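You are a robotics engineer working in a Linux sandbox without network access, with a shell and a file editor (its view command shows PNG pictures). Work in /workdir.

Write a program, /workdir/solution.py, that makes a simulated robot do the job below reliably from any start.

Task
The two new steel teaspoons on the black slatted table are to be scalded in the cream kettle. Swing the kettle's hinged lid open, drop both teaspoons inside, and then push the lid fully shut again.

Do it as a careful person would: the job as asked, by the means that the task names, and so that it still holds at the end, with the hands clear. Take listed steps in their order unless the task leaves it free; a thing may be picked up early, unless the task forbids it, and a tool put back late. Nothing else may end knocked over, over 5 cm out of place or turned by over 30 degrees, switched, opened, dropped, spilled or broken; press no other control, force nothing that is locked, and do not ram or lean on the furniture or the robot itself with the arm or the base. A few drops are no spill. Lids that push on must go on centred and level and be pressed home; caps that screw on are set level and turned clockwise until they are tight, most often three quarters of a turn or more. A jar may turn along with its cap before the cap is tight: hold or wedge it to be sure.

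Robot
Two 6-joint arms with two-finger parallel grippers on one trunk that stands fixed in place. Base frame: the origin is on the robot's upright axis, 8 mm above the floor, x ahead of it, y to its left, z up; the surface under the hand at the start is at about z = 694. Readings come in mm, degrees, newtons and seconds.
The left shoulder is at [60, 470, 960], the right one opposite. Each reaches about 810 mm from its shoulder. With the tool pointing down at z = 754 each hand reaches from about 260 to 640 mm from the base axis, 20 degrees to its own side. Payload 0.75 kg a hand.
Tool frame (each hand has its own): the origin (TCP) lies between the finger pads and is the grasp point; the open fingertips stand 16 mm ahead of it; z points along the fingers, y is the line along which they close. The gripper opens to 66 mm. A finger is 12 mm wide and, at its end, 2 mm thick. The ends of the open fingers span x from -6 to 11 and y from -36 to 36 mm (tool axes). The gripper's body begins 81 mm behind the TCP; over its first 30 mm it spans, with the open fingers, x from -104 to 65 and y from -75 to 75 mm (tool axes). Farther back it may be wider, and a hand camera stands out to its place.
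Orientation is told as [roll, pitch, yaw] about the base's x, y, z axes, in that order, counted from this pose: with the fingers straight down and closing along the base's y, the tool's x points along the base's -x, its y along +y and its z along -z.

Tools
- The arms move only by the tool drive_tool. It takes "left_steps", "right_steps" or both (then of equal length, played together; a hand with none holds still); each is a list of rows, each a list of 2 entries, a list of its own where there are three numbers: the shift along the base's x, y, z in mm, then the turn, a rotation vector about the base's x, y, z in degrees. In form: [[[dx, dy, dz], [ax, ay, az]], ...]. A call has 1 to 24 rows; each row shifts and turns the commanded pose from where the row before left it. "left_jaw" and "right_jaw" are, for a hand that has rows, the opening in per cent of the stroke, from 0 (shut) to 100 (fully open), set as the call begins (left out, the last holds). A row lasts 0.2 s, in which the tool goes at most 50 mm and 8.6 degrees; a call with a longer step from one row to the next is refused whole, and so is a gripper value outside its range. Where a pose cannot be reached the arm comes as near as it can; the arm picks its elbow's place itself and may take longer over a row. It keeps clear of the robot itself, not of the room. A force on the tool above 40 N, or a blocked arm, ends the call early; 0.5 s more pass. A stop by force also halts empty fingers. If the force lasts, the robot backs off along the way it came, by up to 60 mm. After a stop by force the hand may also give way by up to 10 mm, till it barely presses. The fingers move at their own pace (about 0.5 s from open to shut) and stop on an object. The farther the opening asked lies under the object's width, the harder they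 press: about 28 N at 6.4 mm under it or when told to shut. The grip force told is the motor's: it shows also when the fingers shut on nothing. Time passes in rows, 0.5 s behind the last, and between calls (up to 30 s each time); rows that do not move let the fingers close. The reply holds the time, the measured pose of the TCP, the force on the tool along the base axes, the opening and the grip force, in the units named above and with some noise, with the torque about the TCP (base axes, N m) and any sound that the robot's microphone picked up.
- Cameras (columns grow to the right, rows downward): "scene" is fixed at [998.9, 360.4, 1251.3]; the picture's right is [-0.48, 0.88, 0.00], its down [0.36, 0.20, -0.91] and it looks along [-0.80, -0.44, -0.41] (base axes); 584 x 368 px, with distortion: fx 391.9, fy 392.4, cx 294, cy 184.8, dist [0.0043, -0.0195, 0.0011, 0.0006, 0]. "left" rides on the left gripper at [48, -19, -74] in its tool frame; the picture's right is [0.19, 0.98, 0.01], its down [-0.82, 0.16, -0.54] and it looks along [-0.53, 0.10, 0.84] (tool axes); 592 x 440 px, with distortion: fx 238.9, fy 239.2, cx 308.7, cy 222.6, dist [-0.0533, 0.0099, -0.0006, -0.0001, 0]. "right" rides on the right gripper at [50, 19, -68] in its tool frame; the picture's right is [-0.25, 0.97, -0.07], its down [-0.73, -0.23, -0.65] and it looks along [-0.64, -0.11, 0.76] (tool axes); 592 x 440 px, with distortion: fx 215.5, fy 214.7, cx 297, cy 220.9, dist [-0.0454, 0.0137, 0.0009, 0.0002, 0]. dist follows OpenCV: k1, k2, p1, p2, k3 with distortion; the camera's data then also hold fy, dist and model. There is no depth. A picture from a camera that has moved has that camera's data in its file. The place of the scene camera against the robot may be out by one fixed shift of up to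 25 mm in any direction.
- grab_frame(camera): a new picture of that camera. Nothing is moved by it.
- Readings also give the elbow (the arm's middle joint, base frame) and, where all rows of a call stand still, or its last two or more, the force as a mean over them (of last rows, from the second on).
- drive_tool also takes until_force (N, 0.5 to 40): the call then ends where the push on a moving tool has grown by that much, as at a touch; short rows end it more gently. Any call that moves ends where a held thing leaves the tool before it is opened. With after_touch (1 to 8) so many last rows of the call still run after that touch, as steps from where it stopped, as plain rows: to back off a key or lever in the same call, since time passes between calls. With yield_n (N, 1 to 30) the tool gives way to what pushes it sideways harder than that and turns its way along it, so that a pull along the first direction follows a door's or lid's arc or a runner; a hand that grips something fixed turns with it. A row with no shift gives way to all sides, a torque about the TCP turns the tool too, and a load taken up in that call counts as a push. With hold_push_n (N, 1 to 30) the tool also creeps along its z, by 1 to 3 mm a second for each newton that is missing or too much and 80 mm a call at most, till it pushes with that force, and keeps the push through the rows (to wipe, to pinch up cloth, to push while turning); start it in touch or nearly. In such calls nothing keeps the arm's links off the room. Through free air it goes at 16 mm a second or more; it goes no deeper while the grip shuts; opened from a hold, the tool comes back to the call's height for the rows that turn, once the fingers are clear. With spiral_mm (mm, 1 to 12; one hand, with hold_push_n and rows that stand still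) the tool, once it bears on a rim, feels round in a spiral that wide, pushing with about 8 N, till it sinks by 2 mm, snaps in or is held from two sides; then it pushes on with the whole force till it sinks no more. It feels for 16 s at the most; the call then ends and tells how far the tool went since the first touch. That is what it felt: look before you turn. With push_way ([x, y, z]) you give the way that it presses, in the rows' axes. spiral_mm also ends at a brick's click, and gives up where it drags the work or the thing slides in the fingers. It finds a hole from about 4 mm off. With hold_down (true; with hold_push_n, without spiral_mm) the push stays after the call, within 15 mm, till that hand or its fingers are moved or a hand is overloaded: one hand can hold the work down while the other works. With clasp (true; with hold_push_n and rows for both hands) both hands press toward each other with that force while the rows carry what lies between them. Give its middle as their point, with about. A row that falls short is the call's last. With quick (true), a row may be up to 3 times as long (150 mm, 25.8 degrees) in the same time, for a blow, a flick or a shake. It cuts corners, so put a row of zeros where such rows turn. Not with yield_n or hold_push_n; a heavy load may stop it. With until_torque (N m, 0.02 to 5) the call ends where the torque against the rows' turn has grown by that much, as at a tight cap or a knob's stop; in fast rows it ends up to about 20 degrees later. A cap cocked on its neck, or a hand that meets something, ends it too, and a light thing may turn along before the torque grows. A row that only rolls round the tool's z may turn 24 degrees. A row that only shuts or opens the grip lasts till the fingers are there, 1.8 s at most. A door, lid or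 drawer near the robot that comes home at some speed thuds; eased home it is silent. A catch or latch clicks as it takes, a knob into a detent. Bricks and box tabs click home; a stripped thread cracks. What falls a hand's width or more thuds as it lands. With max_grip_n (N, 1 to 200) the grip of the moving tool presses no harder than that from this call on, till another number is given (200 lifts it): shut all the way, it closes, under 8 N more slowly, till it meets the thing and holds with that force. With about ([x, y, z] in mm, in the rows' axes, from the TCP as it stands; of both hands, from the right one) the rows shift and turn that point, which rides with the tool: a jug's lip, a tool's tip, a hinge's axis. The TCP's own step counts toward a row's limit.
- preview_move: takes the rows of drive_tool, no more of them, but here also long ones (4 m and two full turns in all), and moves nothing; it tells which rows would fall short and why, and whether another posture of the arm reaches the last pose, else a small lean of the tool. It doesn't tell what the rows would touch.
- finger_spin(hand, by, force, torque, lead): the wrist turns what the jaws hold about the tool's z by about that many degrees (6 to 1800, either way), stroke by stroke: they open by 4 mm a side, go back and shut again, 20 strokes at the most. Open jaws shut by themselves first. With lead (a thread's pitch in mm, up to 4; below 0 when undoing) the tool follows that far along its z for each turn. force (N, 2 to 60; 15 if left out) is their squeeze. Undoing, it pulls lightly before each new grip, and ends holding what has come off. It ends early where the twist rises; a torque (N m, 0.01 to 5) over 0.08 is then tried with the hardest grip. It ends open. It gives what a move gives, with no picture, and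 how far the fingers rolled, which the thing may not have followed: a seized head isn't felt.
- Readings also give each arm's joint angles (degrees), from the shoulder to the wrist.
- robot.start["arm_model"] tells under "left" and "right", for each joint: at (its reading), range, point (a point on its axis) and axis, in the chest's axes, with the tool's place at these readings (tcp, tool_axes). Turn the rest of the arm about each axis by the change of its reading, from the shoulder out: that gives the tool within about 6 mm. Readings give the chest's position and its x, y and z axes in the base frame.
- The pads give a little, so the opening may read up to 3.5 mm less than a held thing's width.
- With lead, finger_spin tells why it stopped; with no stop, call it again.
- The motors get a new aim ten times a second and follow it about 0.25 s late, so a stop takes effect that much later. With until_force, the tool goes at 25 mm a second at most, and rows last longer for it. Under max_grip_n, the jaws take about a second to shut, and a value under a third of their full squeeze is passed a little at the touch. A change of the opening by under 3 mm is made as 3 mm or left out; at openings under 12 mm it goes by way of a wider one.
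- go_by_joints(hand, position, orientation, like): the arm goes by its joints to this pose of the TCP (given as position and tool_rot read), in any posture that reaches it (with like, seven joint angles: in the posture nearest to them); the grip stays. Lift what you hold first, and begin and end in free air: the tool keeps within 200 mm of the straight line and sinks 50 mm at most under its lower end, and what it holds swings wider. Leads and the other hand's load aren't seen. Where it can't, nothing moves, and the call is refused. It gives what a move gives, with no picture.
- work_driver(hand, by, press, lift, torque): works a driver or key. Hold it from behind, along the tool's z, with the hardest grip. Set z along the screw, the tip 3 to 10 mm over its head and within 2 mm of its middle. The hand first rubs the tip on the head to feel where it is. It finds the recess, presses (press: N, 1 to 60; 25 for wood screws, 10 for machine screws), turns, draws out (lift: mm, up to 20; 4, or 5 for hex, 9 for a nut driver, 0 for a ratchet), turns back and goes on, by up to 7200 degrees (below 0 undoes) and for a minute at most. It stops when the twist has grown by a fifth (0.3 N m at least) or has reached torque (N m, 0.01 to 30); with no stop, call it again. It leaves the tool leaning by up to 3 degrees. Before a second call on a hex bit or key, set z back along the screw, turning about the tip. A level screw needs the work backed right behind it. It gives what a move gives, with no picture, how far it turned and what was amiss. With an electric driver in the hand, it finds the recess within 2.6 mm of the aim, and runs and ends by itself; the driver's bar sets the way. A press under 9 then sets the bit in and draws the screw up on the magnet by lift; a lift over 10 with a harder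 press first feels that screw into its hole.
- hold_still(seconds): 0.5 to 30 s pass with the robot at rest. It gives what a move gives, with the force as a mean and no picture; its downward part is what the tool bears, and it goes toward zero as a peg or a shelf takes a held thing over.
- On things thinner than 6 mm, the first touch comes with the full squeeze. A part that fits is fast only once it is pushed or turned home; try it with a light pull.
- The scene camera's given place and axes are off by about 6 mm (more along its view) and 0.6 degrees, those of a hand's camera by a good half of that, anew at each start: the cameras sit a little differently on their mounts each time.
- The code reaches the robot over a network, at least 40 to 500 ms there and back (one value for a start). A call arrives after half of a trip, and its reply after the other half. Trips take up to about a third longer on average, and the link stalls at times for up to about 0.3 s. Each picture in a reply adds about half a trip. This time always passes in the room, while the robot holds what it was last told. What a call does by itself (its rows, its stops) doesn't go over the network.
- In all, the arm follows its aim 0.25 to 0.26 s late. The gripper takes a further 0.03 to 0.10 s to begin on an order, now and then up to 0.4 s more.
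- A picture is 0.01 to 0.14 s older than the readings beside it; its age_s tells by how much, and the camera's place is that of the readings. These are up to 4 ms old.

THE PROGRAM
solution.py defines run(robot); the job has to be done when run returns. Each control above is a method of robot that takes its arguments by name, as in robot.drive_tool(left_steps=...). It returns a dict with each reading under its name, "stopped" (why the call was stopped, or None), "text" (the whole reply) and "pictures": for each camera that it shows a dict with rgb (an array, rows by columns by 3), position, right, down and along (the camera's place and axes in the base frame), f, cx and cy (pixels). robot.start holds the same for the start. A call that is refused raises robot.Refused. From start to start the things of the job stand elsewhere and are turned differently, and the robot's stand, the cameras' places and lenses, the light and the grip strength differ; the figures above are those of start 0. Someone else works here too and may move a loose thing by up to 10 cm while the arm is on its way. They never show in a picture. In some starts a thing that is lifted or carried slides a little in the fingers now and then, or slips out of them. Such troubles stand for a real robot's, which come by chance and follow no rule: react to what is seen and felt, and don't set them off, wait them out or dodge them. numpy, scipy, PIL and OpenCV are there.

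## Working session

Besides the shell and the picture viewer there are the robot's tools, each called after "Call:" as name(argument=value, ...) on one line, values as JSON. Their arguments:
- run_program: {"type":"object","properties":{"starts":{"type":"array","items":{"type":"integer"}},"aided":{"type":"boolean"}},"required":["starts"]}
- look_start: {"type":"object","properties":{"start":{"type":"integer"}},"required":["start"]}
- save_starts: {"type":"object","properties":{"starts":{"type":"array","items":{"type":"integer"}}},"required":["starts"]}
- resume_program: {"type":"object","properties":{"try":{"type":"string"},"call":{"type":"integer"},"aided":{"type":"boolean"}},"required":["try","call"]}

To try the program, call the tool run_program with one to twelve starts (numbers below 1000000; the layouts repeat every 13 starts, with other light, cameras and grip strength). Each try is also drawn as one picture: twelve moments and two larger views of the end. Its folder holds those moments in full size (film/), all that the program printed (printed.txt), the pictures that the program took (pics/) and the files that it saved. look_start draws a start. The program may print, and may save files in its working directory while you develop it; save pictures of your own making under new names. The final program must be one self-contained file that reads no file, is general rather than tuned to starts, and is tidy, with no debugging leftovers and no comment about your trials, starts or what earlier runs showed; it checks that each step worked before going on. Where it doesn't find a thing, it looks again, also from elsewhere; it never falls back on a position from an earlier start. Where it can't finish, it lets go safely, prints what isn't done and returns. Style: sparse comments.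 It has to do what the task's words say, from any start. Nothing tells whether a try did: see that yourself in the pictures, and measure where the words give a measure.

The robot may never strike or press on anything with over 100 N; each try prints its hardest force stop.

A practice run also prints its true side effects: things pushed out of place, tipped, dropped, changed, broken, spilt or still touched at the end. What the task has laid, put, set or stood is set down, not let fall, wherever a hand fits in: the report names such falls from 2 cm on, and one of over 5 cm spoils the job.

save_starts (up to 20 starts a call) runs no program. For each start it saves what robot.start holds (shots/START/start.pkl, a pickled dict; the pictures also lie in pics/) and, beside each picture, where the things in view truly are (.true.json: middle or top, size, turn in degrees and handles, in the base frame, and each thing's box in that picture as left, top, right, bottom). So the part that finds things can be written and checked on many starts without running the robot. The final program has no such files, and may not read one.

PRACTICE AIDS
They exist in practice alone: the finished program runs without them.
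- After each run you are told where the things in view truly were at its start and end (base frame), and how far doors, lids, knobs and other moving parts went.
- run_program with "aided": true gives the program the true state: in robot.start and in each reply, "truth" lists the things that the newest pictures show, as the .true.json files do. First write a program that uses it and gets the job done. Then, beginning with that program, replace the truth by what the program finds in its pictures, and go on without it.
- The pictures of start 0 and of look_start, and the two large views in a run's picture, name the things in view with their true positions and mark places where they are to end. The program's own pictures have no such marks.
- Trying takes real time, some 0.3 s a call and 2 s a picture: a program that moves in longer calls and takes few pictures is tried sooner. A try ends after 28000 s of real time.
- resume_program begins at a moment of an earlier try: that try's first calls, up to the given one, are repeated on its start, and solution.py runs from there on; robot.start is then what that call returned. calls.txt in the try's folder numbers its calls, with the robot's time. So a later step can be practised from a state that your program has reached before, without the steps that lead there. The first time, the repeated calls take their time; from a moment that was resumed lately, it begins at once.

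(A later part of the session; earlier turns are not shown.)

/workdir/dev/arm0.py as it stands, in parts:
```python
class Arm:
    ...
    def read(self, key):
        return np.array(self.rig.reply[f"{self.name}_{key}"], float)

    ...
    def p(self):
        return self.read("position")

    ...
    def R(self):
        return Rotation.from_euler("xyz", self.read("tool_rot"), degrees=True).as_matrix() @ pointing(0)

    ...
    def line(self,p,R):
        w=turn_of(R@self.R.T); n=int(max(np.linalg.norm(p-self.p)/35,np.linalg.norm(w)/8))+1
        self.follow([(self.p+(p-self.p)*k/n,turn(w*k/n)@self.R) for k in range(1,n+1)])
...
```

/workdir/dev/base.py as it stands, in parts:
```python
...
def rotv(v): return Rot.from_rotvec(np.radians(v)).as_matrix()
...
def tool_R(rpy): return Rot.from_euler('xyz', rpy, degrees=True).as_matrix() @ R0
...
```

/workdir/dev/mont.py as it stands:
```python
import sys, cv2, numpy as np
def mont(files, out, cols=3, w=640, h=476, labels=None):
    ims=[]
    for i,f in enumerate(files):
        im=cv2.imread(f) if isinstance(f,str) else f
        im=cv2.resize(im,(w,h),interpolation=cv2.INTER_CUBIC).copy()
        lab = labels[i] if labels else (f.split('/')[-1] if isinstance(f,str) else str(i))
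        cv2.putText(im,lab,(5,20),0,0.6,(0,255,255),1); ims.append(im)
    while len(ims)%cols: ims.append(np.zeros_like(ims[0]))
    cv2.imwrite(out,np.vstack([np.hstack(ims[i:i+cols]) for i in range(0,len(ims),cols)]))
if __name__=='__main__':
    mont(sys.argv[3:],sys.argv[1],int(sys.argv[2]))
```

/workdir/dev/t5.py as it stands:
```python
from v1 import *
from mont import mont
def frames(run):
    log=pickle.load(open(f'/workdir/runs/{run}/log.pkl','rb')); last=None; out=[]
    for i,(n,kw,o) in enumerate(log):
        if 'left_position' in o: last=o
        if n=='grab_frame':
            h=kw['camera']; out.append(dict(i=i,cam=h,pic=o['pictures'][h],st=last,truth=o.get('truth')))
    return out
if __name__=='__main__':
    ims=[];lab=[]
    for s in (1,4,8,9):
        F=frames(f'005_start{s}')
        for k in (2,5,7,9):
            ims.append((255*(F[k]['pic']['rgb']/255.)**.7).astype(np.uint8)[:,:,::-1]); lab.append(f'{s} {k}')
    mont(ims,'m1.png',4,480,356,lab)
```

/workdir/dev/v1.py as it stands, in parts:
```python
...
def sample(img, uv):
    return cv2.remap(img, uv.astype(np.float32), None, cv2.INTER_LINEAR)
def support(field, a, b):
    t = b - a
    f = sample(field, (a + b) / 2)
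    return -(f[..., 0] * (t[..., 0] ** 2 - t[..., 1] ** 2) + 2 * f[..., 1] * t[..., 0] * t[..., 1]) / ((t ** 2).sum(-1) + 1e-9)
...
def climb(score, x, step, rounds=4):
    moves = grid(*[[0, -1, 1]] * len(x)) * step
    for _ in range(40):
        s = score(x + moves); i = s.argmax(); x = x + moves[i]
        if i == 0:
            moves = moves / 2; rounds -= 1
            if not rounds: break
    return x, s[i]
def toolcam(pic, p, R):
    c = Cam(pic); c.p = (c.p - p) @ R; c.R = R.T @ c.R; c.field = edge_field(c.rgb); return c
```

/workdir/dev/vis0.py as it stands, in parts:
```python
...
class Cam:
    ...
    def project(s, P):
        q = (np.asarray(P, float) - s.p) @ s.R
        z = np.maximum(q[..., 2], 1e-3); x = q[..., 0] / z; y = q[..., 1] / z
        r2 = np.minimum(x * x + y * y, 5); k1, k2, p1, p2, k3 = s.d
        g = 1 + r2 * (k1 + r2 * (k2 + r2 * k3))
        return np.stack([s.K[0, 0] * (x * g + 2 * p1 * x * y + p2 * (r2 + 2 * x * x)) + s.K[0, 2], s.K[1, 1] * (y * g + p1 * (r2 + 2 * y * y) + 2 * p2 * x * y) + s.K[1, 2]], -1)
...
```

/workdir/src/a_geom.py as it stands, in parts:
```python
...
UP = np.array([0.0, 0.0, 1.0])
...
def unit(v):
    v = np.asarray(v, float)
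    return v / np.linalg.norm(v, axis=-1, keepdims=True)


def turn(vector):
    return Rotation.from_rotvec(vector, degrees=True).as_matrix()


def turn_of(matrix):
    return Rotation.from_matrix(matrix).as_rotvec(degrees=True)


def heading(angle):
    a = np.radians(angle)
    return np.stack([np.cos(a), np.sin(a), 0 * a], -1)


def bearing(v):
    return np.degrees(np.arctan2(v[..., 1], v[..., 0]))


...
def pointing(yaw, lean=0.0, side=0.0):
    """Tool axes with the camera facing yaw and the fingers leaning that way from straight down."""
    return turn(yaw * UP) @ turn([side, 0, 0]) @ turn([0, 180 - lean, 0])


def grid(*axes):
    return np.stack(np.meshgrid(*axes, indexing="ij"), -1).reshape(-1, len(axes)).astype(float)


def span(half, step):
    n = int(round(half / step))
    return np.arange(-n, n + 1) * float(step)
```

View /workdir/dev/m1.png

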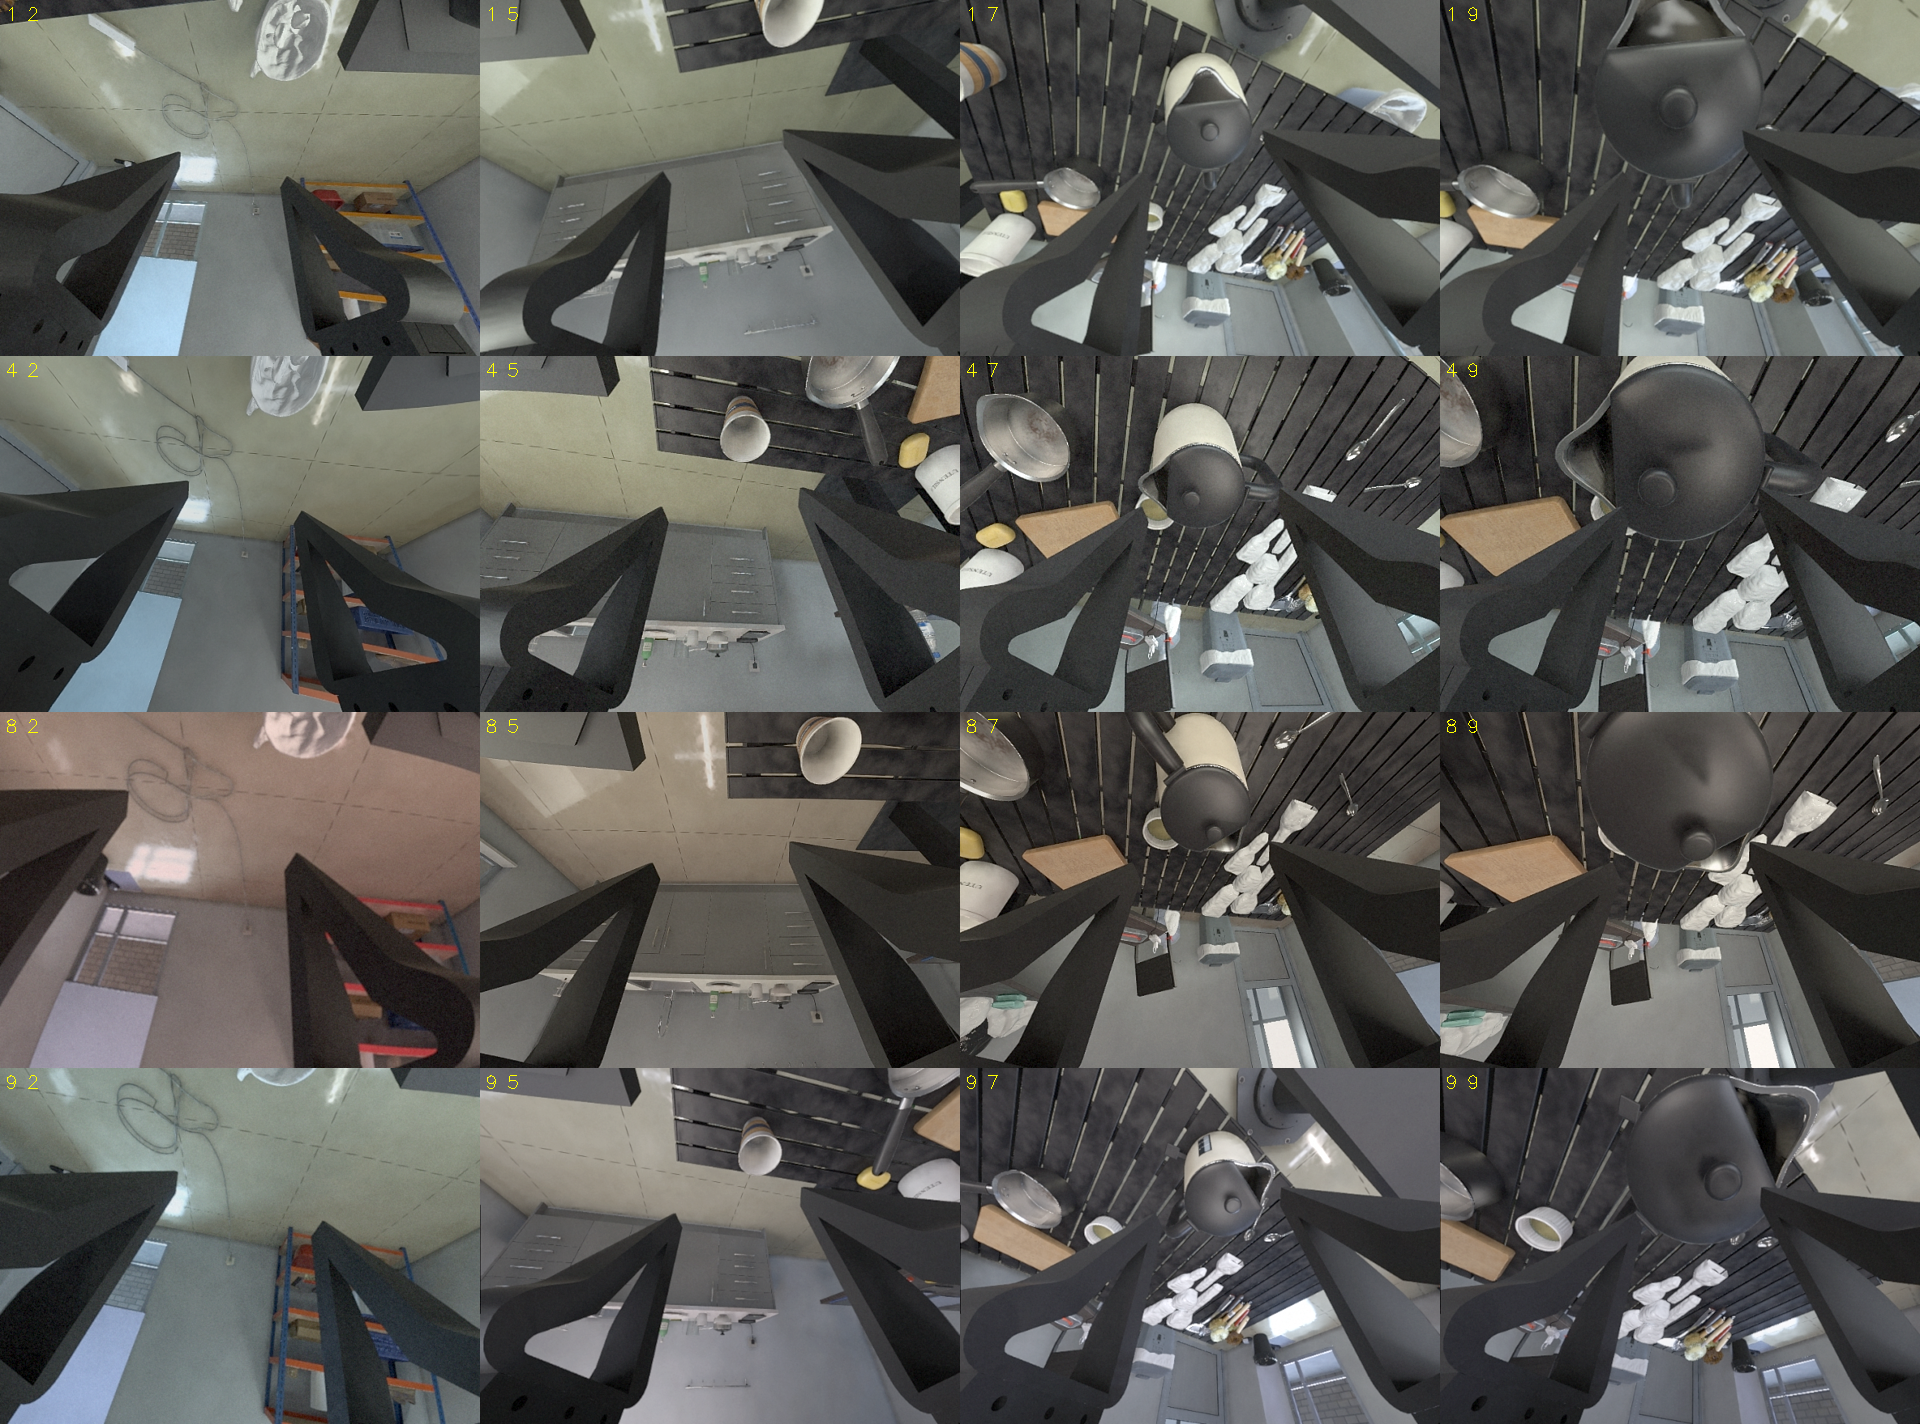

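```bash
cd /workdir/dev; cat > t6.py <<'E'
from t5 import *
sets=[]
for s in range(1,13):
    F=frames(f'005_start{s}')
    for G in (F[:3],F[3:6]):
        cs=[]
        for f in G:
            h=f['cam']; c=toolcam(f['pic'],np.array(f['st'][h+'_position']),tool_R(f['st'][h+'_tool_rot'])); c.w=f['st'][h+'_gripper_width']
            c.L=cv2.GaussianBlur(np.sqrt(c.rgb.astype(np.float32).mean(2)),(0,0),.7); cs.append(c)
        for c in cs: c.p,c.R=cs[-1].p,cs[-1].R
        sets.append(cs)
print([[c.w for c in cs] for cs in sets][:4])
def model(m,w=66):
    xa,za,xb,zb,ya,yb,x1,y1,x2,y2=m
    A=np.array([xa,ya,za]);B=np.array([xb,yb,zb]); P=[];Q=[]
    for a,b,n in ((np.array([x1,y1,-10]),A+[0,1,0],20),(A,B,10),(B,np.array([x2,y2,-35]),30)):
        L=np.linspace(a,b,n+3)[1:-1]+[0,w/2,0]
        P+=[L[:-1],L[1:]*[1,-1,1]];Q+=[L[1:],L[:-1]*[1,-1,1]]
    return np.vstack(P),np.vstack(Q)
def fitc(cs,m,bl):
    def sc(X,fs): return np.mean([support(f,*[c.project(P+X[:,None]) for P in model(m,c.w)]).mean(1) for c,f in zip(cs,fs)],0)
    X=grid(np.arange(-12,12.1,1.5),np.arange(-12,12.1,1.5),np.arange(-15,15.1,2.5))@cs[0].R.T
    x=X[sc(X,[cv2.GaussianBlur(c.field,(0,0),2.5) for c in cs]).argmax()]
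    fs=[cv2.GaussianBlur(c.field,(0,0),bl) for c in cs]
    return climb(lambda X:sc(X,fs),x,0.5)
def proj(c,P,x): return c.project((P-c.p)@rotv(x[3:]).T+c.p+x[:3])
m=np.array([6,16,-6,16,0.5,0,11,8,-17,0.]); N=len(sets)
for outer in range(2):
  X=np.array([np.r_[fitc(cs,m,1.5)[0],0,0,0] for cs in sets])
  for rad in (5,3,2):
    obs=[]
    for cs,x in zip(sets,X):
        o=[]
        for c in cs:
            a,b=[proj(c,P,x) for P in model(m,c.w)]; t=(b-a)/np.linalg.norm(b-a,axis=1,keepdims=True); n=np.c_[-t[:,1],t[:,0]]
            k=np.arange(-rad,rad+.01,.125); u=(a+b)[:,None]/2+k[:,None]*n[:,None]
            g=sample(c.L,u+n[:,None]*.7)-sample(c.L,u-n[:,None]*.7); j=g.argmax(1)
            o.append((u[np.arange(len(u)),j],n,(g.max(1)>.25)*1.0))
        obs.append(o)
    def res(v):
        m=v[:10]; X=v[10:].reshape(-1,6); r=[]
        for cs,x,o in zip(sets,X,obs):
            for c,(u,n,w) in zip(cs,o):
                P,Q=model(m,c.w); r.append(((proj(c,(P+Q)/2,x)-u)*n).sum(1)*w)
            r.append(x/[3,3,3,.3,.3,.3]*.4)
        return np.concatenate(r)
    S=np.hstack([np.ones((N*366,10)),np.kron(np.eye(N),np.ones((366,6)))])
    r=least_squares(res,np.r_[m,X.ravel()],jac_sparsity=S,loss='soft_l1',f_scale=.4,max_nfev=25,x_scale='jac'); m=r.x[:10]; X=r.x[10:].reshape(-1,6)
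    print(m,np.median(np.abs(r.fun)),X.mean(0),X.std(0),np.mean([w.mean() for o in obs for u,n,w in o]))
for cs,x in zip(sets,X):
    a=fitc(cs[2:],m,.6); b=fitc(cs[::2],m,.6); c=cs[0]
    print(x, (np.array([0,0,16])-c.p)@rotv(x[3:]).T+c.p+x[:3]-[0,0,16],a[0],round(a[1],2),b[0],round(b[1],2))
E
time python3 t6.py
```

```text
[[17.0, 40.0, 65.9], [17.0, 40.0, 65.9], [16.9, 40.0, 65.9], [16.6, 39.6, 65.9]]
[  6.5    0.89  -3.62   1.07   0.01   0.16   8.96   7.93 -16.38   3.86] 0.2015889340950114 [ 2.23 -0.46 13.96 -0.07  0.15 -0.04] [3.08 2.73 3.54 0.59 0.56 0.42] 0.9287037037037038
[  7.56  12.11  -2.13  11.41   0.2   -0.06  12.14  13.29 -19.34   4.88] 0.16227634637122879 [ 1.   -0.1   3.44  0.12  0.01  0.07] [3.18 2.39 3.56 0.25 0.27 0.28] 0.9888888888888889
[  7.92  11.7   -1.91  11.39   0.11  -0.04  11.84  12.25 -19.1    4.8 ] 0.1664683583954087 [ 0.73 -0.1   3.56  0.12  0.    0.06] [3.29 2.32 3.54 0.21 0.24 0.28] 0.9841435185185183
[  7.97  15.94  -1.85  15.39   0.18  -0.03  12.93  13.29 -20.73   5.33] 0.17248081317011266 [ 0.67 -0.05 -0.41  0.13 -0.01  0.08] [3.28 2.27 3.55 0.17 0.21 0.25] 0.9905092592592593
[  7.97  15.95  -1.81  15.33   0.18  -0.05  12.96  13.15 -20.63   5.28] 0.1584416728266161 [ 0.68 -0.07 -0.41  0.12 -0.01  0.07] [3.29 2.28 3.53 0.2  0.21 0.26] 0.9854166666666667
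[  8.05  15.53  -1.73  14.93   0.18  -0.04  12.98  12.94 -20.23   5.17] 0.14261578655211044 [ 0.58 -0.1  -0.02  0.12 -0.    0.06] [3.29 2.31 3.53 0.21 0.21 0.26] 0.9833333333333335
[-3.13  0.9  -2.82  0.48  0.52  0.29] [-2.39 -0.15 -2.18] [-2.59 -0.12 -2.13] 0.62 [-2.5  -0.13 -2.44] 0.65
[-0.61 -1.84 -0.81 -0.06  0.15 -0.14] [-0.4  -1.62 -0.67] [-0.41 -1.65 -0.69] 0.71 [-0.41 -1.59 -0.81] 0.67
[-3.09  0.75  1.22  0.17 -0.23  0.1 ] [-3.45  0.41  1.04] [-3.31  0.45  0.92] 0.69 [-3.27  0.4   0.86] 0.71
[ 1.36 -0.1  -1.08  0.14  0.07  0.11] [ 1.48 -0.4  -1.05] [ 1.42 -0.45 -1.05] 0.69 [ 1.42 -0.39 -1.05] 0.63
[-0.2   0.29  1.37  0.13 -0.14  0.08] [-0.43  0.02  1.28] [-0.38  0.06  1.31] 0.67 [-0.44  0.06  1.31] 0.67
[-1.96  0.88  2.93  0.25  0.04  0.23] [-1.85  0.31  2.9 ] [-1.78  0.26  2.68] 0.62 [-1.84  0.39  2.8 ] 0.61
[ 3.41 -0.64  1.75  0.12  0.09  0.11] [ 3.53 -0.91  1.86] [ 3.54 -0.87  1.78] 0.63 [ 3.54 -0.94  1.71] 0.66
[-0.18 -0.59 -1.73  0.25 -0.05 -0.45] [-0.33 -0.54 -1.81] [-0.43 -0.26 -1.99] 0.54 [-0.37 -0.33 -1.86] 0.58
[-2.93  3.23 -2.13 -0.05 -0.16 -0.19] [-3.15  3.49 -2.3 ] [-3.08  3.54 -2.54] 0.66 [-3.08  3.47 -2.48] 0.67
[ 3.05  3.51  0.58 -0.02  0.1   0.21] [3.26 3.37 0.67] [3.2  3.25 0.56] 0.66 [3.21 3.36 0.72] 0.64
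[ 5.55  0.19 -5.9   0.22  0.24  0.43] [ 5.8  -0.55 -5.61] [ 5.66 -0.71 -5.65] 0.66 [ 5.72 -0.65 -5.77] 0.68
[-2.25 -0.04  0.99  0.09 -0.02 -0.13] [-2.31 -0.06  0.95] [-2.3  -0.04  0.98] 0.74 [-2.24  0.03  0.8 ] 0.69
[-2.09 -1.6   1.78  0.28  0.26  0.26] [-1.76 -2.29  2.1 ] [-1.82 -2.27  2.01] 0.61 [-1.77 -2.32  1.83] 0.66
[ 0.16 -5.28  6.66 -0.33 -0.17  0.24] [-0.04 -4.98  6.61] [-0.03 -5.17  6.61] 0.7 [-0.03 -5.24  6.67] 0.61
[ 3.81 -3.09 -2.85  0.34  0.06  0.18] [ 3.88 -3.76 -2.73] [ 3.82 -3.7  -2.7 ] 0.72 [ 3.82 -3.7  -2.7 ] 0.71
[ 6.22 -0.75 -3.97 -0.34  0.2  -0.1 ] [ 6.5  -0.18 -3.73] [ 6.44 -0.26 -3.72] 0.65 [ 6.44 -0.2  -3.85] 0.65
[ 7.55  0.4  -2.52  0.3  -0.36 -0.39] [ 7.11  0.33 -2.79] [ 7.35  0.64 -3.23] 0.52 [ 7.29  0.51 -3.04] 0.59
[ 0.63 -0.06 -0.64 -0.12 -0.05 -0.08] [ 0.56  0.18 -0.66] [ 0.62  0.12 -0.81] 0.66 [ 0.56  0.12 -0.81] 0.66
[0.65 1.72 2.5  0.44 0.01 0.24] [0.6  0.85 2.63] [0.58 0.85 2.41] 0.71 [0.62 0.89 2.47] 0.67
[-0.21  3.7   6.46 -0.05  0.18 -0.41] [-0.06  4.16  6.64] [-0.19  4.3   6.8 ] 0.66 [-0.19  4.3   6.67] 0.67
[ 5.45  3.63 -6.74  0.19 -0.02 -0.15] [ 5.47  3.49 -6.71] [ 5.56  3.57 -7.18] 0.57 [ 5.56  3.6  -7.06] 0.53
[-3.5  -2.17  4.9   0.12 -0.3   0.18] [-3.9  -2.51  4.58] [-3.68 -2.56  4.53] 0.68 [-3.74 -2.62  4.59] 0.58
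[ 0.65 -0.54 -4.36  0.26 -0.03  0.66] [ 0.54 -1.51 -4.36] [ 0.56 -1.7  -4.26] 0.59 [ 0.56 -1.64 -4.45] 0.64
[-4.43 -4.9   4.   -0.02 -0.44  0.05] [-5.1  -4.92  3.61] [-4.86 -4.96  3.39] 0.67 [-4.86 -4.9   3.33] 0.66
real	0m31.884s
user	0m30.074s
sys	0m2.221s
```

```bash
cd /workdir/src; cat > b_view.py <<'E'
def climb(score, x, step, halvings=4):
    """Maximise a score that takes a batch of parameter rows."""
    moves = grid(*[[0, -1, 1]] * len(x)) * step
    for _ in range(40):
        scores = score(x + moves)
        best = scores.argmax()
        x = x + moves[best]
        if best == 0:
            moves, halvings = moves / 2, halvings - 1
            if not halvings:
                break
    return x, float(scores[best])


def in_batches(score, rows):
    return np.concatenate([score(rows[i:i + 2000]) for i in range(0, len(rows), 2000)])


# Cameras

SLAT_PITCH, SLAT_GAP = 57.0, 7.0
# Outline of a finger as its hand's camera sees it: tool axes, y from the inner face.
FINGER = np.array([[13.3, 12.9, -9.6], [8.4, 1.2, 15.9], [8.4, 0.2, 15.9], [-1.4, 0.0, 15.3], [-19.9, 5.2, -34.6]])


def sample(image, uv):
    return cv2.remap(image, uv.astype(np.float32), None, cv2.INTER_LINEAR)


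def blurred(image, sigma):
    return cv2.GaussianBlur(image, (0, 0), sigma)


class View:
    def __init__(self, picture):
        self.rgb = np.asarray(picture["rgb"], np.float32)
        self.log = np.log(self.rgb.mean(2) + 15)
        self.p = np.array(picture["position"], float)
        axes = np.column_stack([picture["right"], picture["down"], picture["along"]])
        self.R = Rotation.from_matrix(axes).as_matrix()
        self.K = np.array([[picture["f"], 0, picture["cx"]],
                           [0, picture.get("fy", picture["f"]), picture["cy"]], [0, 0, 1.0]])
        self.dist = np.array(picture.get("dist", np.zeros(5)), float)
        self.clear = np.zeros(self.log.shape, np.float32)
        self.clear[2:-2, 2:-2] = 1
        self.fields = {}
        rows, cols = self.log.shape
        corners = self.rays([[0, 0], [cols, 0], [0, rows], [cols, rows]]) @ self.R
        self.widest = np.max(1 / corners[:, 2] ** 2 - 1)

    def project(self, points):
        q = (points - self.p) @ self.R
        depth = np.maximum(q[..., 2], 1.0)
        x, y = q[..., 0] / depth, q[..., 1] / depth
        k1, k2, p1, p2, k3 = self.dist
        r2 = x * x + y * y
        inside = np.minimum(r2, min(self.widest, 4.5))
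        gain = 1 + inside * (k1 + inside * (k2 + inside * k3))
        fade = inside / (r2 + 1e-12)
        u = x * gain + fade * (2 * p1 * x * y + p2 * (r2 + 2 * x * x))
        v = y * gain + fade * (2 * p2 * x * y + p1 * (r2 + 2 * y * y))
        return np.stack([self.K[0, 0] * u + self.K[0, 2], self.K[1, 1] * v + self.K[1, 2]], -1)

    def rays(self, uv):
        uv = np.asarray(uv, float).reshape(-1, 1, 2)
        flat = cv2.undistortPointsIter(uv, self.K, self.dist, None, None, (3, 30, 1e-6)).reshape(-1, 2)
        return unit(np.column_stack([flat, np.ones(len(flat))]) @ self.R.T)

    def edges(self, blur):
        """Edge directions as doubled angles, with faint and strong edges weighted alike."""
        if blur not in self.fields:
            smooth = blurred(self.log, 0.8)
            gx, gy = cv2.Scharr(smooth, -1, 1, 0) / 32, cv2.Scharr(smooth, -1, 0, 1) / 32
            energy = gx * gx + gy * gy
            peak = cv2.dilate(energy, cv2.getStructuringElement(cv2.MORPH_ELLIPSE, (5, 5)))
            weight = self.clear / (peak + 4 * np.median(energy) + 2e-5)
            self.fields[blur] = blurred(np.dstack([gx * gx - gy * gy, 2 * gx * gy]) * weight[..., None], blur)
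        return self.fields[blur]

    def support(self, starts, ends, blur):
        """How well each short line in space lies along an edge of the picture, from -1 to 1."""
        a, b = self.project(starts), self.project(ends)
        du, dv = np.moveaxis(b - a, -1, 0)
        field = sample(self.edges(blur), (a + b) / 2)
        return (field[..., 0] * (dv * dv - du * du) - 2 * field[..., 1] * du * dv) / (du * du + dv * dv + 1e-9)

    def finger_shift(self, p, R, opening):
        """How far the fingers appear from where they are, in tool axes: the camera mount's error."""
        lines = [np.linspace(FINGER[i], FINGER[i + 1], n)[1:-1] + [0, opening / 2, 0]
                 for i, n in ((0, 23), (2, 13), (3, 33))]
        lines += [line * [1, -1, 1] for line in lines]
        starts, ends = np.vstack([line[:-1] for line in lines]), np.vstack([line[1:] for line in lines])

        def score(shifts, blur=0.6):
            return self.support(p + (starts + shifts[:, None]) @ R.T, p + (ends + shifts[:, None]) @ R.T, blur).mean(1)

        shifts = grid(span(12, 1.5), span(12, 1.5), span(17.5, 2.5)) @ self.R.T @ R
        rough = in_batches(lambda rows: score(rows, 2.5), shifts)
        return max((climb(score, shifts[i], 0.5) for i in np.argsort(-rough)[:8]), key=lambda fit: fit[1])

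    def hide_fingers(self, p, R, opening):
        rows, cols = self.log.shape
        outline = np.vstack([[24, 45, -34], FINGER + [1, -1, 1], [-28, 6, -58]]) + [0, opening / 2, 0]
        for side in (1, -1):
            uv = self.project(p + outline * [1, side, 1] @ R.T)
            far = cols / 2 + side * cols
            uv = np.vstack([uv, [uv[-1, 0], 2 * rows], [far, 2 * rows], [far, uv[0, 1]]])
            cv2.fillPoly(self.clear, [np.round(uv).astype(np.int32)], 0)
        self.fields.clear()

    def on_table(self, points):
        """Whether table points are in the picture and not behind the fingers."""
        return sample(self.clear, self.project(points)) > 0.99

    def slat_edges(self):
        """End rays and pixel lengths of the straight edges along the slats, and their common direction."""
        image = np.clip((self.log - np.log(15)) * 105, 0, 255).astype(np.uint8)
        found = cv2.createLineSegmentDetector(cv2.LSD_REFINE_STD, 0.8, 0.6, 1.5).detect(image)[0]
        if found is None:
            return None
        found = found.reshape(-1, 2, 2)
        a, b = self.rays(found[:, 0]), self.rays(found[:, 1])
        length = np.linalg.norm(found[:, 0] - found[:, 1], axis=1)
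        keep = (length > 9) & (np.maximum(a[:, 2], b[:, 2]) < -0.12) & (sample(self.clear, found.mean(1)[None])[0] > 0.5)
        a, b, length = a[keep], b[keep], length[keep]

        def misfit(directions):
            normals = unit(np.cross(a + b, directions[:, None]))
            return (normals * a).sum(2) / np.linalg.norm(a - b, axis=1) * length

        def votes(angles):
            off = misfit(heading(angles[:, 0]) + np.radians(angles[:, 1:]) * UP) / (0.3 + 0.006 * length)
            return (np.minimum(length, 80) * np.exp(-off ** 2)).sum(1)

        angles = grid(span(25, 0.5), span(10, 0.5))
        (yaw, rise), _ = climb(votes, angles[in_batches(votes, angles).argmax()], 0.25, 3)
        along = unit(heading(yaw) + np.radians(rise) * UP)
        keep = np.abs(misfit(along[None])[0]) < 0.6 + 0.004 * length
        return (a[keep], b[keep], length[keep], along) if keep.sum() >= 12 else None

    def fit_slats(self, height, doubt):
        """The turn that levels this camera and its true height, from the table's evenly spaced slats."""
        found = self.slat_edges()
        if found is None:
            return None
        a, b, length, along = found
        across = unit(np.cross(UP, along))
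        axes = np.column_stack([along, across, np.cross(along, across)])
        fan = np.arctan2((a + b) @ axes[:, 1], -(a + b) @ axes[:, 2])
        weight = length * (np.abs(fan) < 1.2)
        tries = grid(span(9, 0.25), height + span(doubt, 0.5))
        offsets = tries[:, 1:] * np.tan(fan - np.radians(tries[:, :1]))
        rhythm = (weight * np.exp(2j * np.pi * offsets / SLAT_PITCH)).sum(1) / (weight.sum() + 1e-9)
        best = (np.abs(rhythm) - 0.02 * ((tries[:, 1] - height) / doubt) ** 2 - 0.0003 * tries[:, 0] ** 2).argmax()
        if abs(rhythm[best]) < 0.5:
            return None
        axes = axes @ turn([tries[best, 0], 0, 0])
        rays, weight = np.vstack([a, b]) @ axes, np.sqrt(np.tile(np.minimum(weight, 80), 2) / 20)

        def residuals(v):
            r = rays @ turn(v[:3])
            off = (v[3] * r[:, 1] / -r[:, 2] - v[4] + SLAT_PITCH / 2) % SLAT_PITCH - SLAT_PITCH / 2
            pixel = v[3] * np.hypot(r[:, 1], r[:, 2]) / r[:, 2] ** 2 / self.K[0, 0]
            error = (np.abs(off) - np.hypot(SLAT_GAP / 2, v[5] * pixel)) / np.hypot(0.6 * pixel, 0.4)
            return np.r_[weight * np.sign(error) * np.sqrt(np.log1p(error ** 2)), 3 * (v[5] - 1)]

        phase = np.angle(rhythm[best]) / (2 * np.pi) * SLAT_PITCH
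        v = least_squares(residuals, [0, 0, 0, tries[best, 1], phase, 1], x_scale=[0.2, 0.2, 0.2, 1, 1, 0.3], max_nfev=40).x
        axes = axes @ turn(v[:3])
        level = turn(np.degrees(np.cross(axes[:, 2], UP)))
        return level, v[3], level @ axes[:, 1], v[4]

    def level(self, pivot, table_z, doubt):
        """Refer this camera to the table top, turning it about pivot. Returns whether the slats were seen."""
        fit = self.fit_slats(self.p[2] - table_z, doubt)
        if fit is None:
            return False
        self.tilt, height, self.across, self.gap_at = fit
        self.p, self.R = pivot + self.tilt @ (self.p - pivot), self.tilt @ self.R
        self.table_z = self.p[2] - height
        self.p[2] = height
        return True

    def from_gap(self, points):
        """Signed distance of points from the middle of the nearest gap between slats."""
        return ((points - self.p) @ self.across - self.gap_at + SLAT_PITCH / 2) % SLAT_PITCH - SLAT_PITCH / 2


E
cd ../dev; cat > lib.py <<'E'
import glob, pickle, json, sys, os
sys.path.insert(0,'/workdir/dev')
from mont import mont
exec(''.join(open(f).read() for f in sorted(glob.glob('/workdir/src/*.py'))))
np.set_printoptions(suppress=True,linewidth=220,precision=2)
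def tool_R(rpy): return Rotation.from_euler('xyz', rpy, degrees=True).as_matrix() @ pointing(0)
def named(T, n): return [t for t in T if t['name'] == n]
def start(s):
    d = pickle.load(open(f'/workdir/shots/{s}/start.pkl', 'rb')); T = {}
    for c in ['scene', 'left', 'right']:
        for t in json.load(open(f'/workdir/shots/{s}/pics/000_{c}.true.json'))['things']: T[(t['name'], tuple(t['centre']))] = t
    d['truth'] = list(T.values()); return d
def frames(run):
    log=pickle.load(open(f'/workdir/runs/{run}/log.pkl','rb')); last=None; out=[]; shift={}
    for i,(n,kw,o) in enumerate(log):
        if 'left_position' in o: last=o
        if n=='grab_frame':
            h=kw['camera']; f=dict(i=i,cam=h,pic=o['pictures'][h],st=last,truth=o.get('truth'),truth0=log[0][2].get('truth'),run=run,cal=False)
            if h!='scene':
                f['p'],f['R'],f['w']=np.array(last[h+'_position']),tool_R(last[h+'_tool_rot']),last[h+'_gripper_width']
                if h not in shift:
                    if f['w']>60: shift[h]=View(f['pic']).finger_shift(f['p'],f['R'],f['w'])[0]
                    continue
                f['shift']=shift[h]
            out.append(f)
    return out
def view(f,z=702,doubt=35):
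    v=View(f['pic'])
    if f['cam']=='scene': ok=v.level(v.p.copy(),z+15,50)
    else:
        v.p=v.p-f['R']@f['shift']; v.hide_fingers(f['p'],f['R'],f['w']); ok=v.level(f['p'],z,doubt)
    return v if ok else None
def show(v,scale=1,g=.6):
    im=(255*(v.rgb/255.)**g).astype(np.uint8)[:,:,::-1].copy()
    return cv2.resize(im,None,fx=scale,fy=scale,interpolation=cv2.INTER_CUBIC)
def dots(im,v,P,scale=1,col=(0,0,255),r=12):
    for u in (v.project(np.asarray(P,float).reshape(-1,3))+.5)*scale-.5:
        if np.abs(u).max()<5000: cv2.circle(im,(int(u[0]*16),int(u[1]*16)),r,col,-1,cv2.LINE_AA,4)
E
cat > t7.py <<'E'
from lib import *
import time
D=[]
for s in range(1,13):
    L=f'{s:2d}'; prev=None
    for f in frames(f'005_start{s}'):
        z=named(f['truth0'],'kettle')[0]['foot_top_z'][0]
        v=view(f)
        if f['cam']!=prev: L+=' |'+f['cam'][0]; prev=f['cam']
        if v is None: L+=' FAIL'; continue
        t=turn_of(v.tilt); L+=' %3.0f:%+.1f(%+.1f,%+.1f)'%(v.p[2],v.table_z-z,t[0],t[1])
        if f['cam']!='scene': D.append((v.p[2],v.table_z-z))
    print(L)
D=np.array(D); print(np.polyfit(*D.T,1)*[100,1])
E
time python3 t7.py
```

```text
 1 |s 533:+22.4(-0.3,-0.3) |r 441:+0.9(-0.4,-2.7) 381:+0.8(-0.4,-2.7) 334:+0.8(-0.3,-2.7) |l 399:+1.4(-1.3,-1.0) 325:-0.8(-1.6,-0.6) 205:-0.1(-1.7,-0.3) 129:-0.1(-1.7,-0.4) 210:-0.2(-1.0,-1.0) 128:-0.1(-0.8,-1.1)
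 2 |s 517:+25.6(+0.1,-0.2) |r 436:+1.5(-1.6,-2.8) 375:+1.3(-1.6,-2.8) 330:+0.8(-1.6,-2.8) |l 398:-0.3(-2.8,+1.7) 325:-3.3(-2.9,+0.7) |r 193:-2.3(+0.6,-2.6) 119:-2.0(+0.7,-2.4) |l 200:-0.3(-1.9,+1.7) 131:-0.3(-1.6,+1.5)
 3 |s 574:+9.8(-0.0,+0.2) |r 423:+0.2(-1.0,-1.7) 360:+0.3(-1.0,-1.7) 308:+0.4(-1.0,-1.7) |l 400:+1.8(-0.9,-1.4) 324:+0.9(-0.6,-2.0) 200:+1.9(-0.9,-1.3) 129:+1.3(-0.8,-1.3) 207:+0.8(-0.7,-1.5) 128:+0.8(-0.8,-1.3)
 4 |s 496:+20.4(-0.2,-0.2) |r 444:-2.4(+5.1,+2.0) 382:-2.1(+5.1,+2.1) 334:-2.0(+5.0,+2.3) |l 401:-1.4(-1.1,-1.0) 325:-0.3(-1.1,-1.0) 203:-0.5(-1.3,-0.4) 127:-0.3(-1.3,-0.3) 212:+0.1(-0.8,-0.9) 126:+0.2(-1.0,-0.8)
 5 |s 518:+14.6(+0.2,-0.3) |r 414:+4.2(-2.5,-0.8) 351:+4.7(-2.5,-0.8) 305:+4.6(-2.6,-0.8) |l 404:-0.5(-2.6,+0.1) 326:-4.1(-2.1,-0.7) 204:-1.5(-2.0,+0.7) 129:-1.2(-1.9,+0.4) 210:-1.5(-1.9,-0.0) 126:-0.5(-1.8,-0.1)
 6 |s 487:+13.9(+0.1,-0.1) |r 436:-0.2(-2.4,-3.5) 378:-0.4(-2.5,-3.0) 337:-0.7(-2.3,-3.4) |l 397:-0.9(-1.8,-1.1) 324:-1.7(-1.6,-0.1) 199:+0.4(-2.1,-0.7) 124:+0.3(-2.0,-0.7)
 7 |s 373:+17.4(+0.5,-0.2) |r 454:-4.4(+1.0,+2.8) 392:-3.6(+1.1,+2.8) 348:-2.7(+1.1,+2.8) |l 413:-3.2(+3.0,+1.2) 329:+0.7(+0.9,+1.6) 209:+0.2(+1.0,+1.1) 135:-0.8(+1.2,+1.2)
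 8 |s 661:+11.9(+0.1,+0.1) |r 419:-0.4(+2.1,+2.5) 354:-0.3(+2.1,+2.6) 313:-0.6(+2.1,+2.6) |l 400:+0.3(-1.2,+2.3) 323:-0.8(-1.7,+2.5) 205:-1.6(-0.4,+2.5) 129:-1.8(-0.4,+2.4) 214:+1.4(-0.7,+2.2) 126:-0.7(-0.7,+2.2)
 9 |s 377:+9.5(-0.1,-0.2) |r 441:-0.6(-0.5,+1.1) 378:+1.1(-0.4,+1.0) 331:+0.8(-0.4,+1.1) |l 396:-0.4(+2.0,-0.4) 323:+1.9(+2.1,-0.5) 199:+0.2(+1.7,-0.4) 125:-0.0(+1.7,-0.3)
10 |s 539:+21.5(+0.1,-1.2) |r 443:+2.1(-0.7,-0.8) 385:+2.8(-0.6,-0.7) 338:+2.5(-0.7,-0.8) |l 406:-1.8(-0.5,-1.4) 336:-2.6(+0.7,+0.7) 207:+1.5(+0.3,-0.9) 129:+1.9(+0.2,-0.4) 220:-2.7(+0.3,-0.6) 132:-0.5(+0.2,-0.5)
11 |s 468:+11.2(-0.5,+0.0) |r 446:+0.3(+1.5,+0.2) 388:+0.0(+1.4,+0.2) 340:-0.1(+1.4,+0.6) |l 392:-1.5(+1.0,-2.0) 321:-0.3(+1.4,-1.6) 206:-0.1(-0.1,-1.9) 125:+0.8(-0.2,-2.0)
12 |s 522:+17.4(-0.3,+0.6) |r 447:+1.5(-0.9,+0.7) 388:+1.2(-0.9,+0.8) 341:+1.2(-0.9,+0.8) |l 395:+2.1(-0.8,-1.1) 316:+1.0(+0.2,-1.0) 197:-0.3(-1.0,-0.8) 123:-0.4(-1.1,-0.8) 208:-0.2(-1.0,-0.8) 120:-0.4(-1.0,-0.9)
[ 0.07 -0.28]
real	0m23.261s
user	0m22.510s
sys	0m0.922s
```

```bash
cd /workdir/src; python3 - <<'E'
s=open('b_view.py').read()
a=s.index('        axes = axes @ turn(v[:3])\n'); b=s.index('    def from_gap')
s=s[:a]+'''        return axes @ turn(v[:3]), v[3], v[4]

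    def level(self, pivot, table_z, doubt, slat_yaw=None):
        """Refer this camera to the table top, turning it about pivot. Returns whether the slats were seen."""
        fit = self.fit_slats(self.p[2] - table_z, doubt)
        if fit is None:
            return False
        axes, height, self.gap_at = fit
        self.slat_yaw = bearing(axes[:, 0]) if slat_yaw is None else slat_yaw
        self.correct(pivot, turn(self.slat_yaw * UP) @ axes.T, 0.0)
        self.table_z, self.p[2] = self.p[2] - height, height
        return True

    def correct(self, pivot, skew, table_z):
        self.skew, self.table_z = skew, table_z
        self.p, self.R = pivot + skew @ (self.p - pivot) - table_z * UP, skew @ self.R

'''+s[b:]
s=s.replace('The turn that levels this camera and its true height, from the table\'s evenly spaced slats.','The table\'s axes, the camera\'s height and the place of a gap, from the evenly spaced slats.')
s=s.replace('''        return ((points - self.p) @ self.across - self.gap_at + SLAT_PITCH / 2) % SLAT_PITCH - SLAT_PITCH / 2''','''        across = (points - self.p) @ heading(self.slat_yaw + 90) - self.gap_at
        return (across + SLAT_PITCH / 2) % SLAT_PITCH - SLAT_PITCH / 2''')
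open('b_view.py','w').write(s)
s=open('../dev/lib.py').read()
s=s.replace('''def view(f,z=702,doubt=35):
    v=View(f['pic'])''','''_Y={}
def slatyaw(run):
    if run not in _Y:
        v=View(pickle.load(open(f'/workdir/runs/{run}/log.pkl','rb'))[0][2]['pictures']['scene']); v.level(v.p.copy(),717,50); _Y[run]=v.slat_yaw
    return _Y[run]
def view(f,z=702,doubt=35):
    v=View(f['pic'])''').replace("v.level(f['p'],z,doubt)","v.level(f['p'],z,doubt,slatyaw(f['run']))")
s+='''
def tkettle(T):
    l=named(T,'kettle lid')
    if not l: return None
    l=l[0]; return np.array([l['centre'][0],l['centre'][1],bearing(np.array(l['axis']))-90])
'''
open('../dev/lib.py','w').write(s)
E
cd ../dev; cat > t8.py <<'E'
from lib import *
V=[]
for s in range(1,13):
    for f in frames(f'005_start{s}'):
        v=view(f); v.k=tkettle(f['truth']); v.cam=f['cam']; v.name=f"{s}.{f['i']}"; v.truth=f['truth']; v.rgb=v.rgb.astype(np.uint8); V.append(v)
pickle.dump([v.__dict__ for v in V],open('views5.pkl','wb'))
ims=[]
for z in (196,222):
  for v in [v for v in V if v.cam=='right' and 350<v.p[2]<395][:5]:
    g=grid(span(100,.5),span(100,.5),[z]).reshape(401,401,3).transpose(1,0,2)
    im=sample(show(v,g=.5),v.project(g@turn(v.k[2]*UP).T+[*v.k[:2],0])); im[::40,::4]=im[::4,::40]=(0,255,255); ims.append(im)
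mont(ims,'m1.png',5,400,400)
E
python3 t8.py
```

```text
(no output)
```

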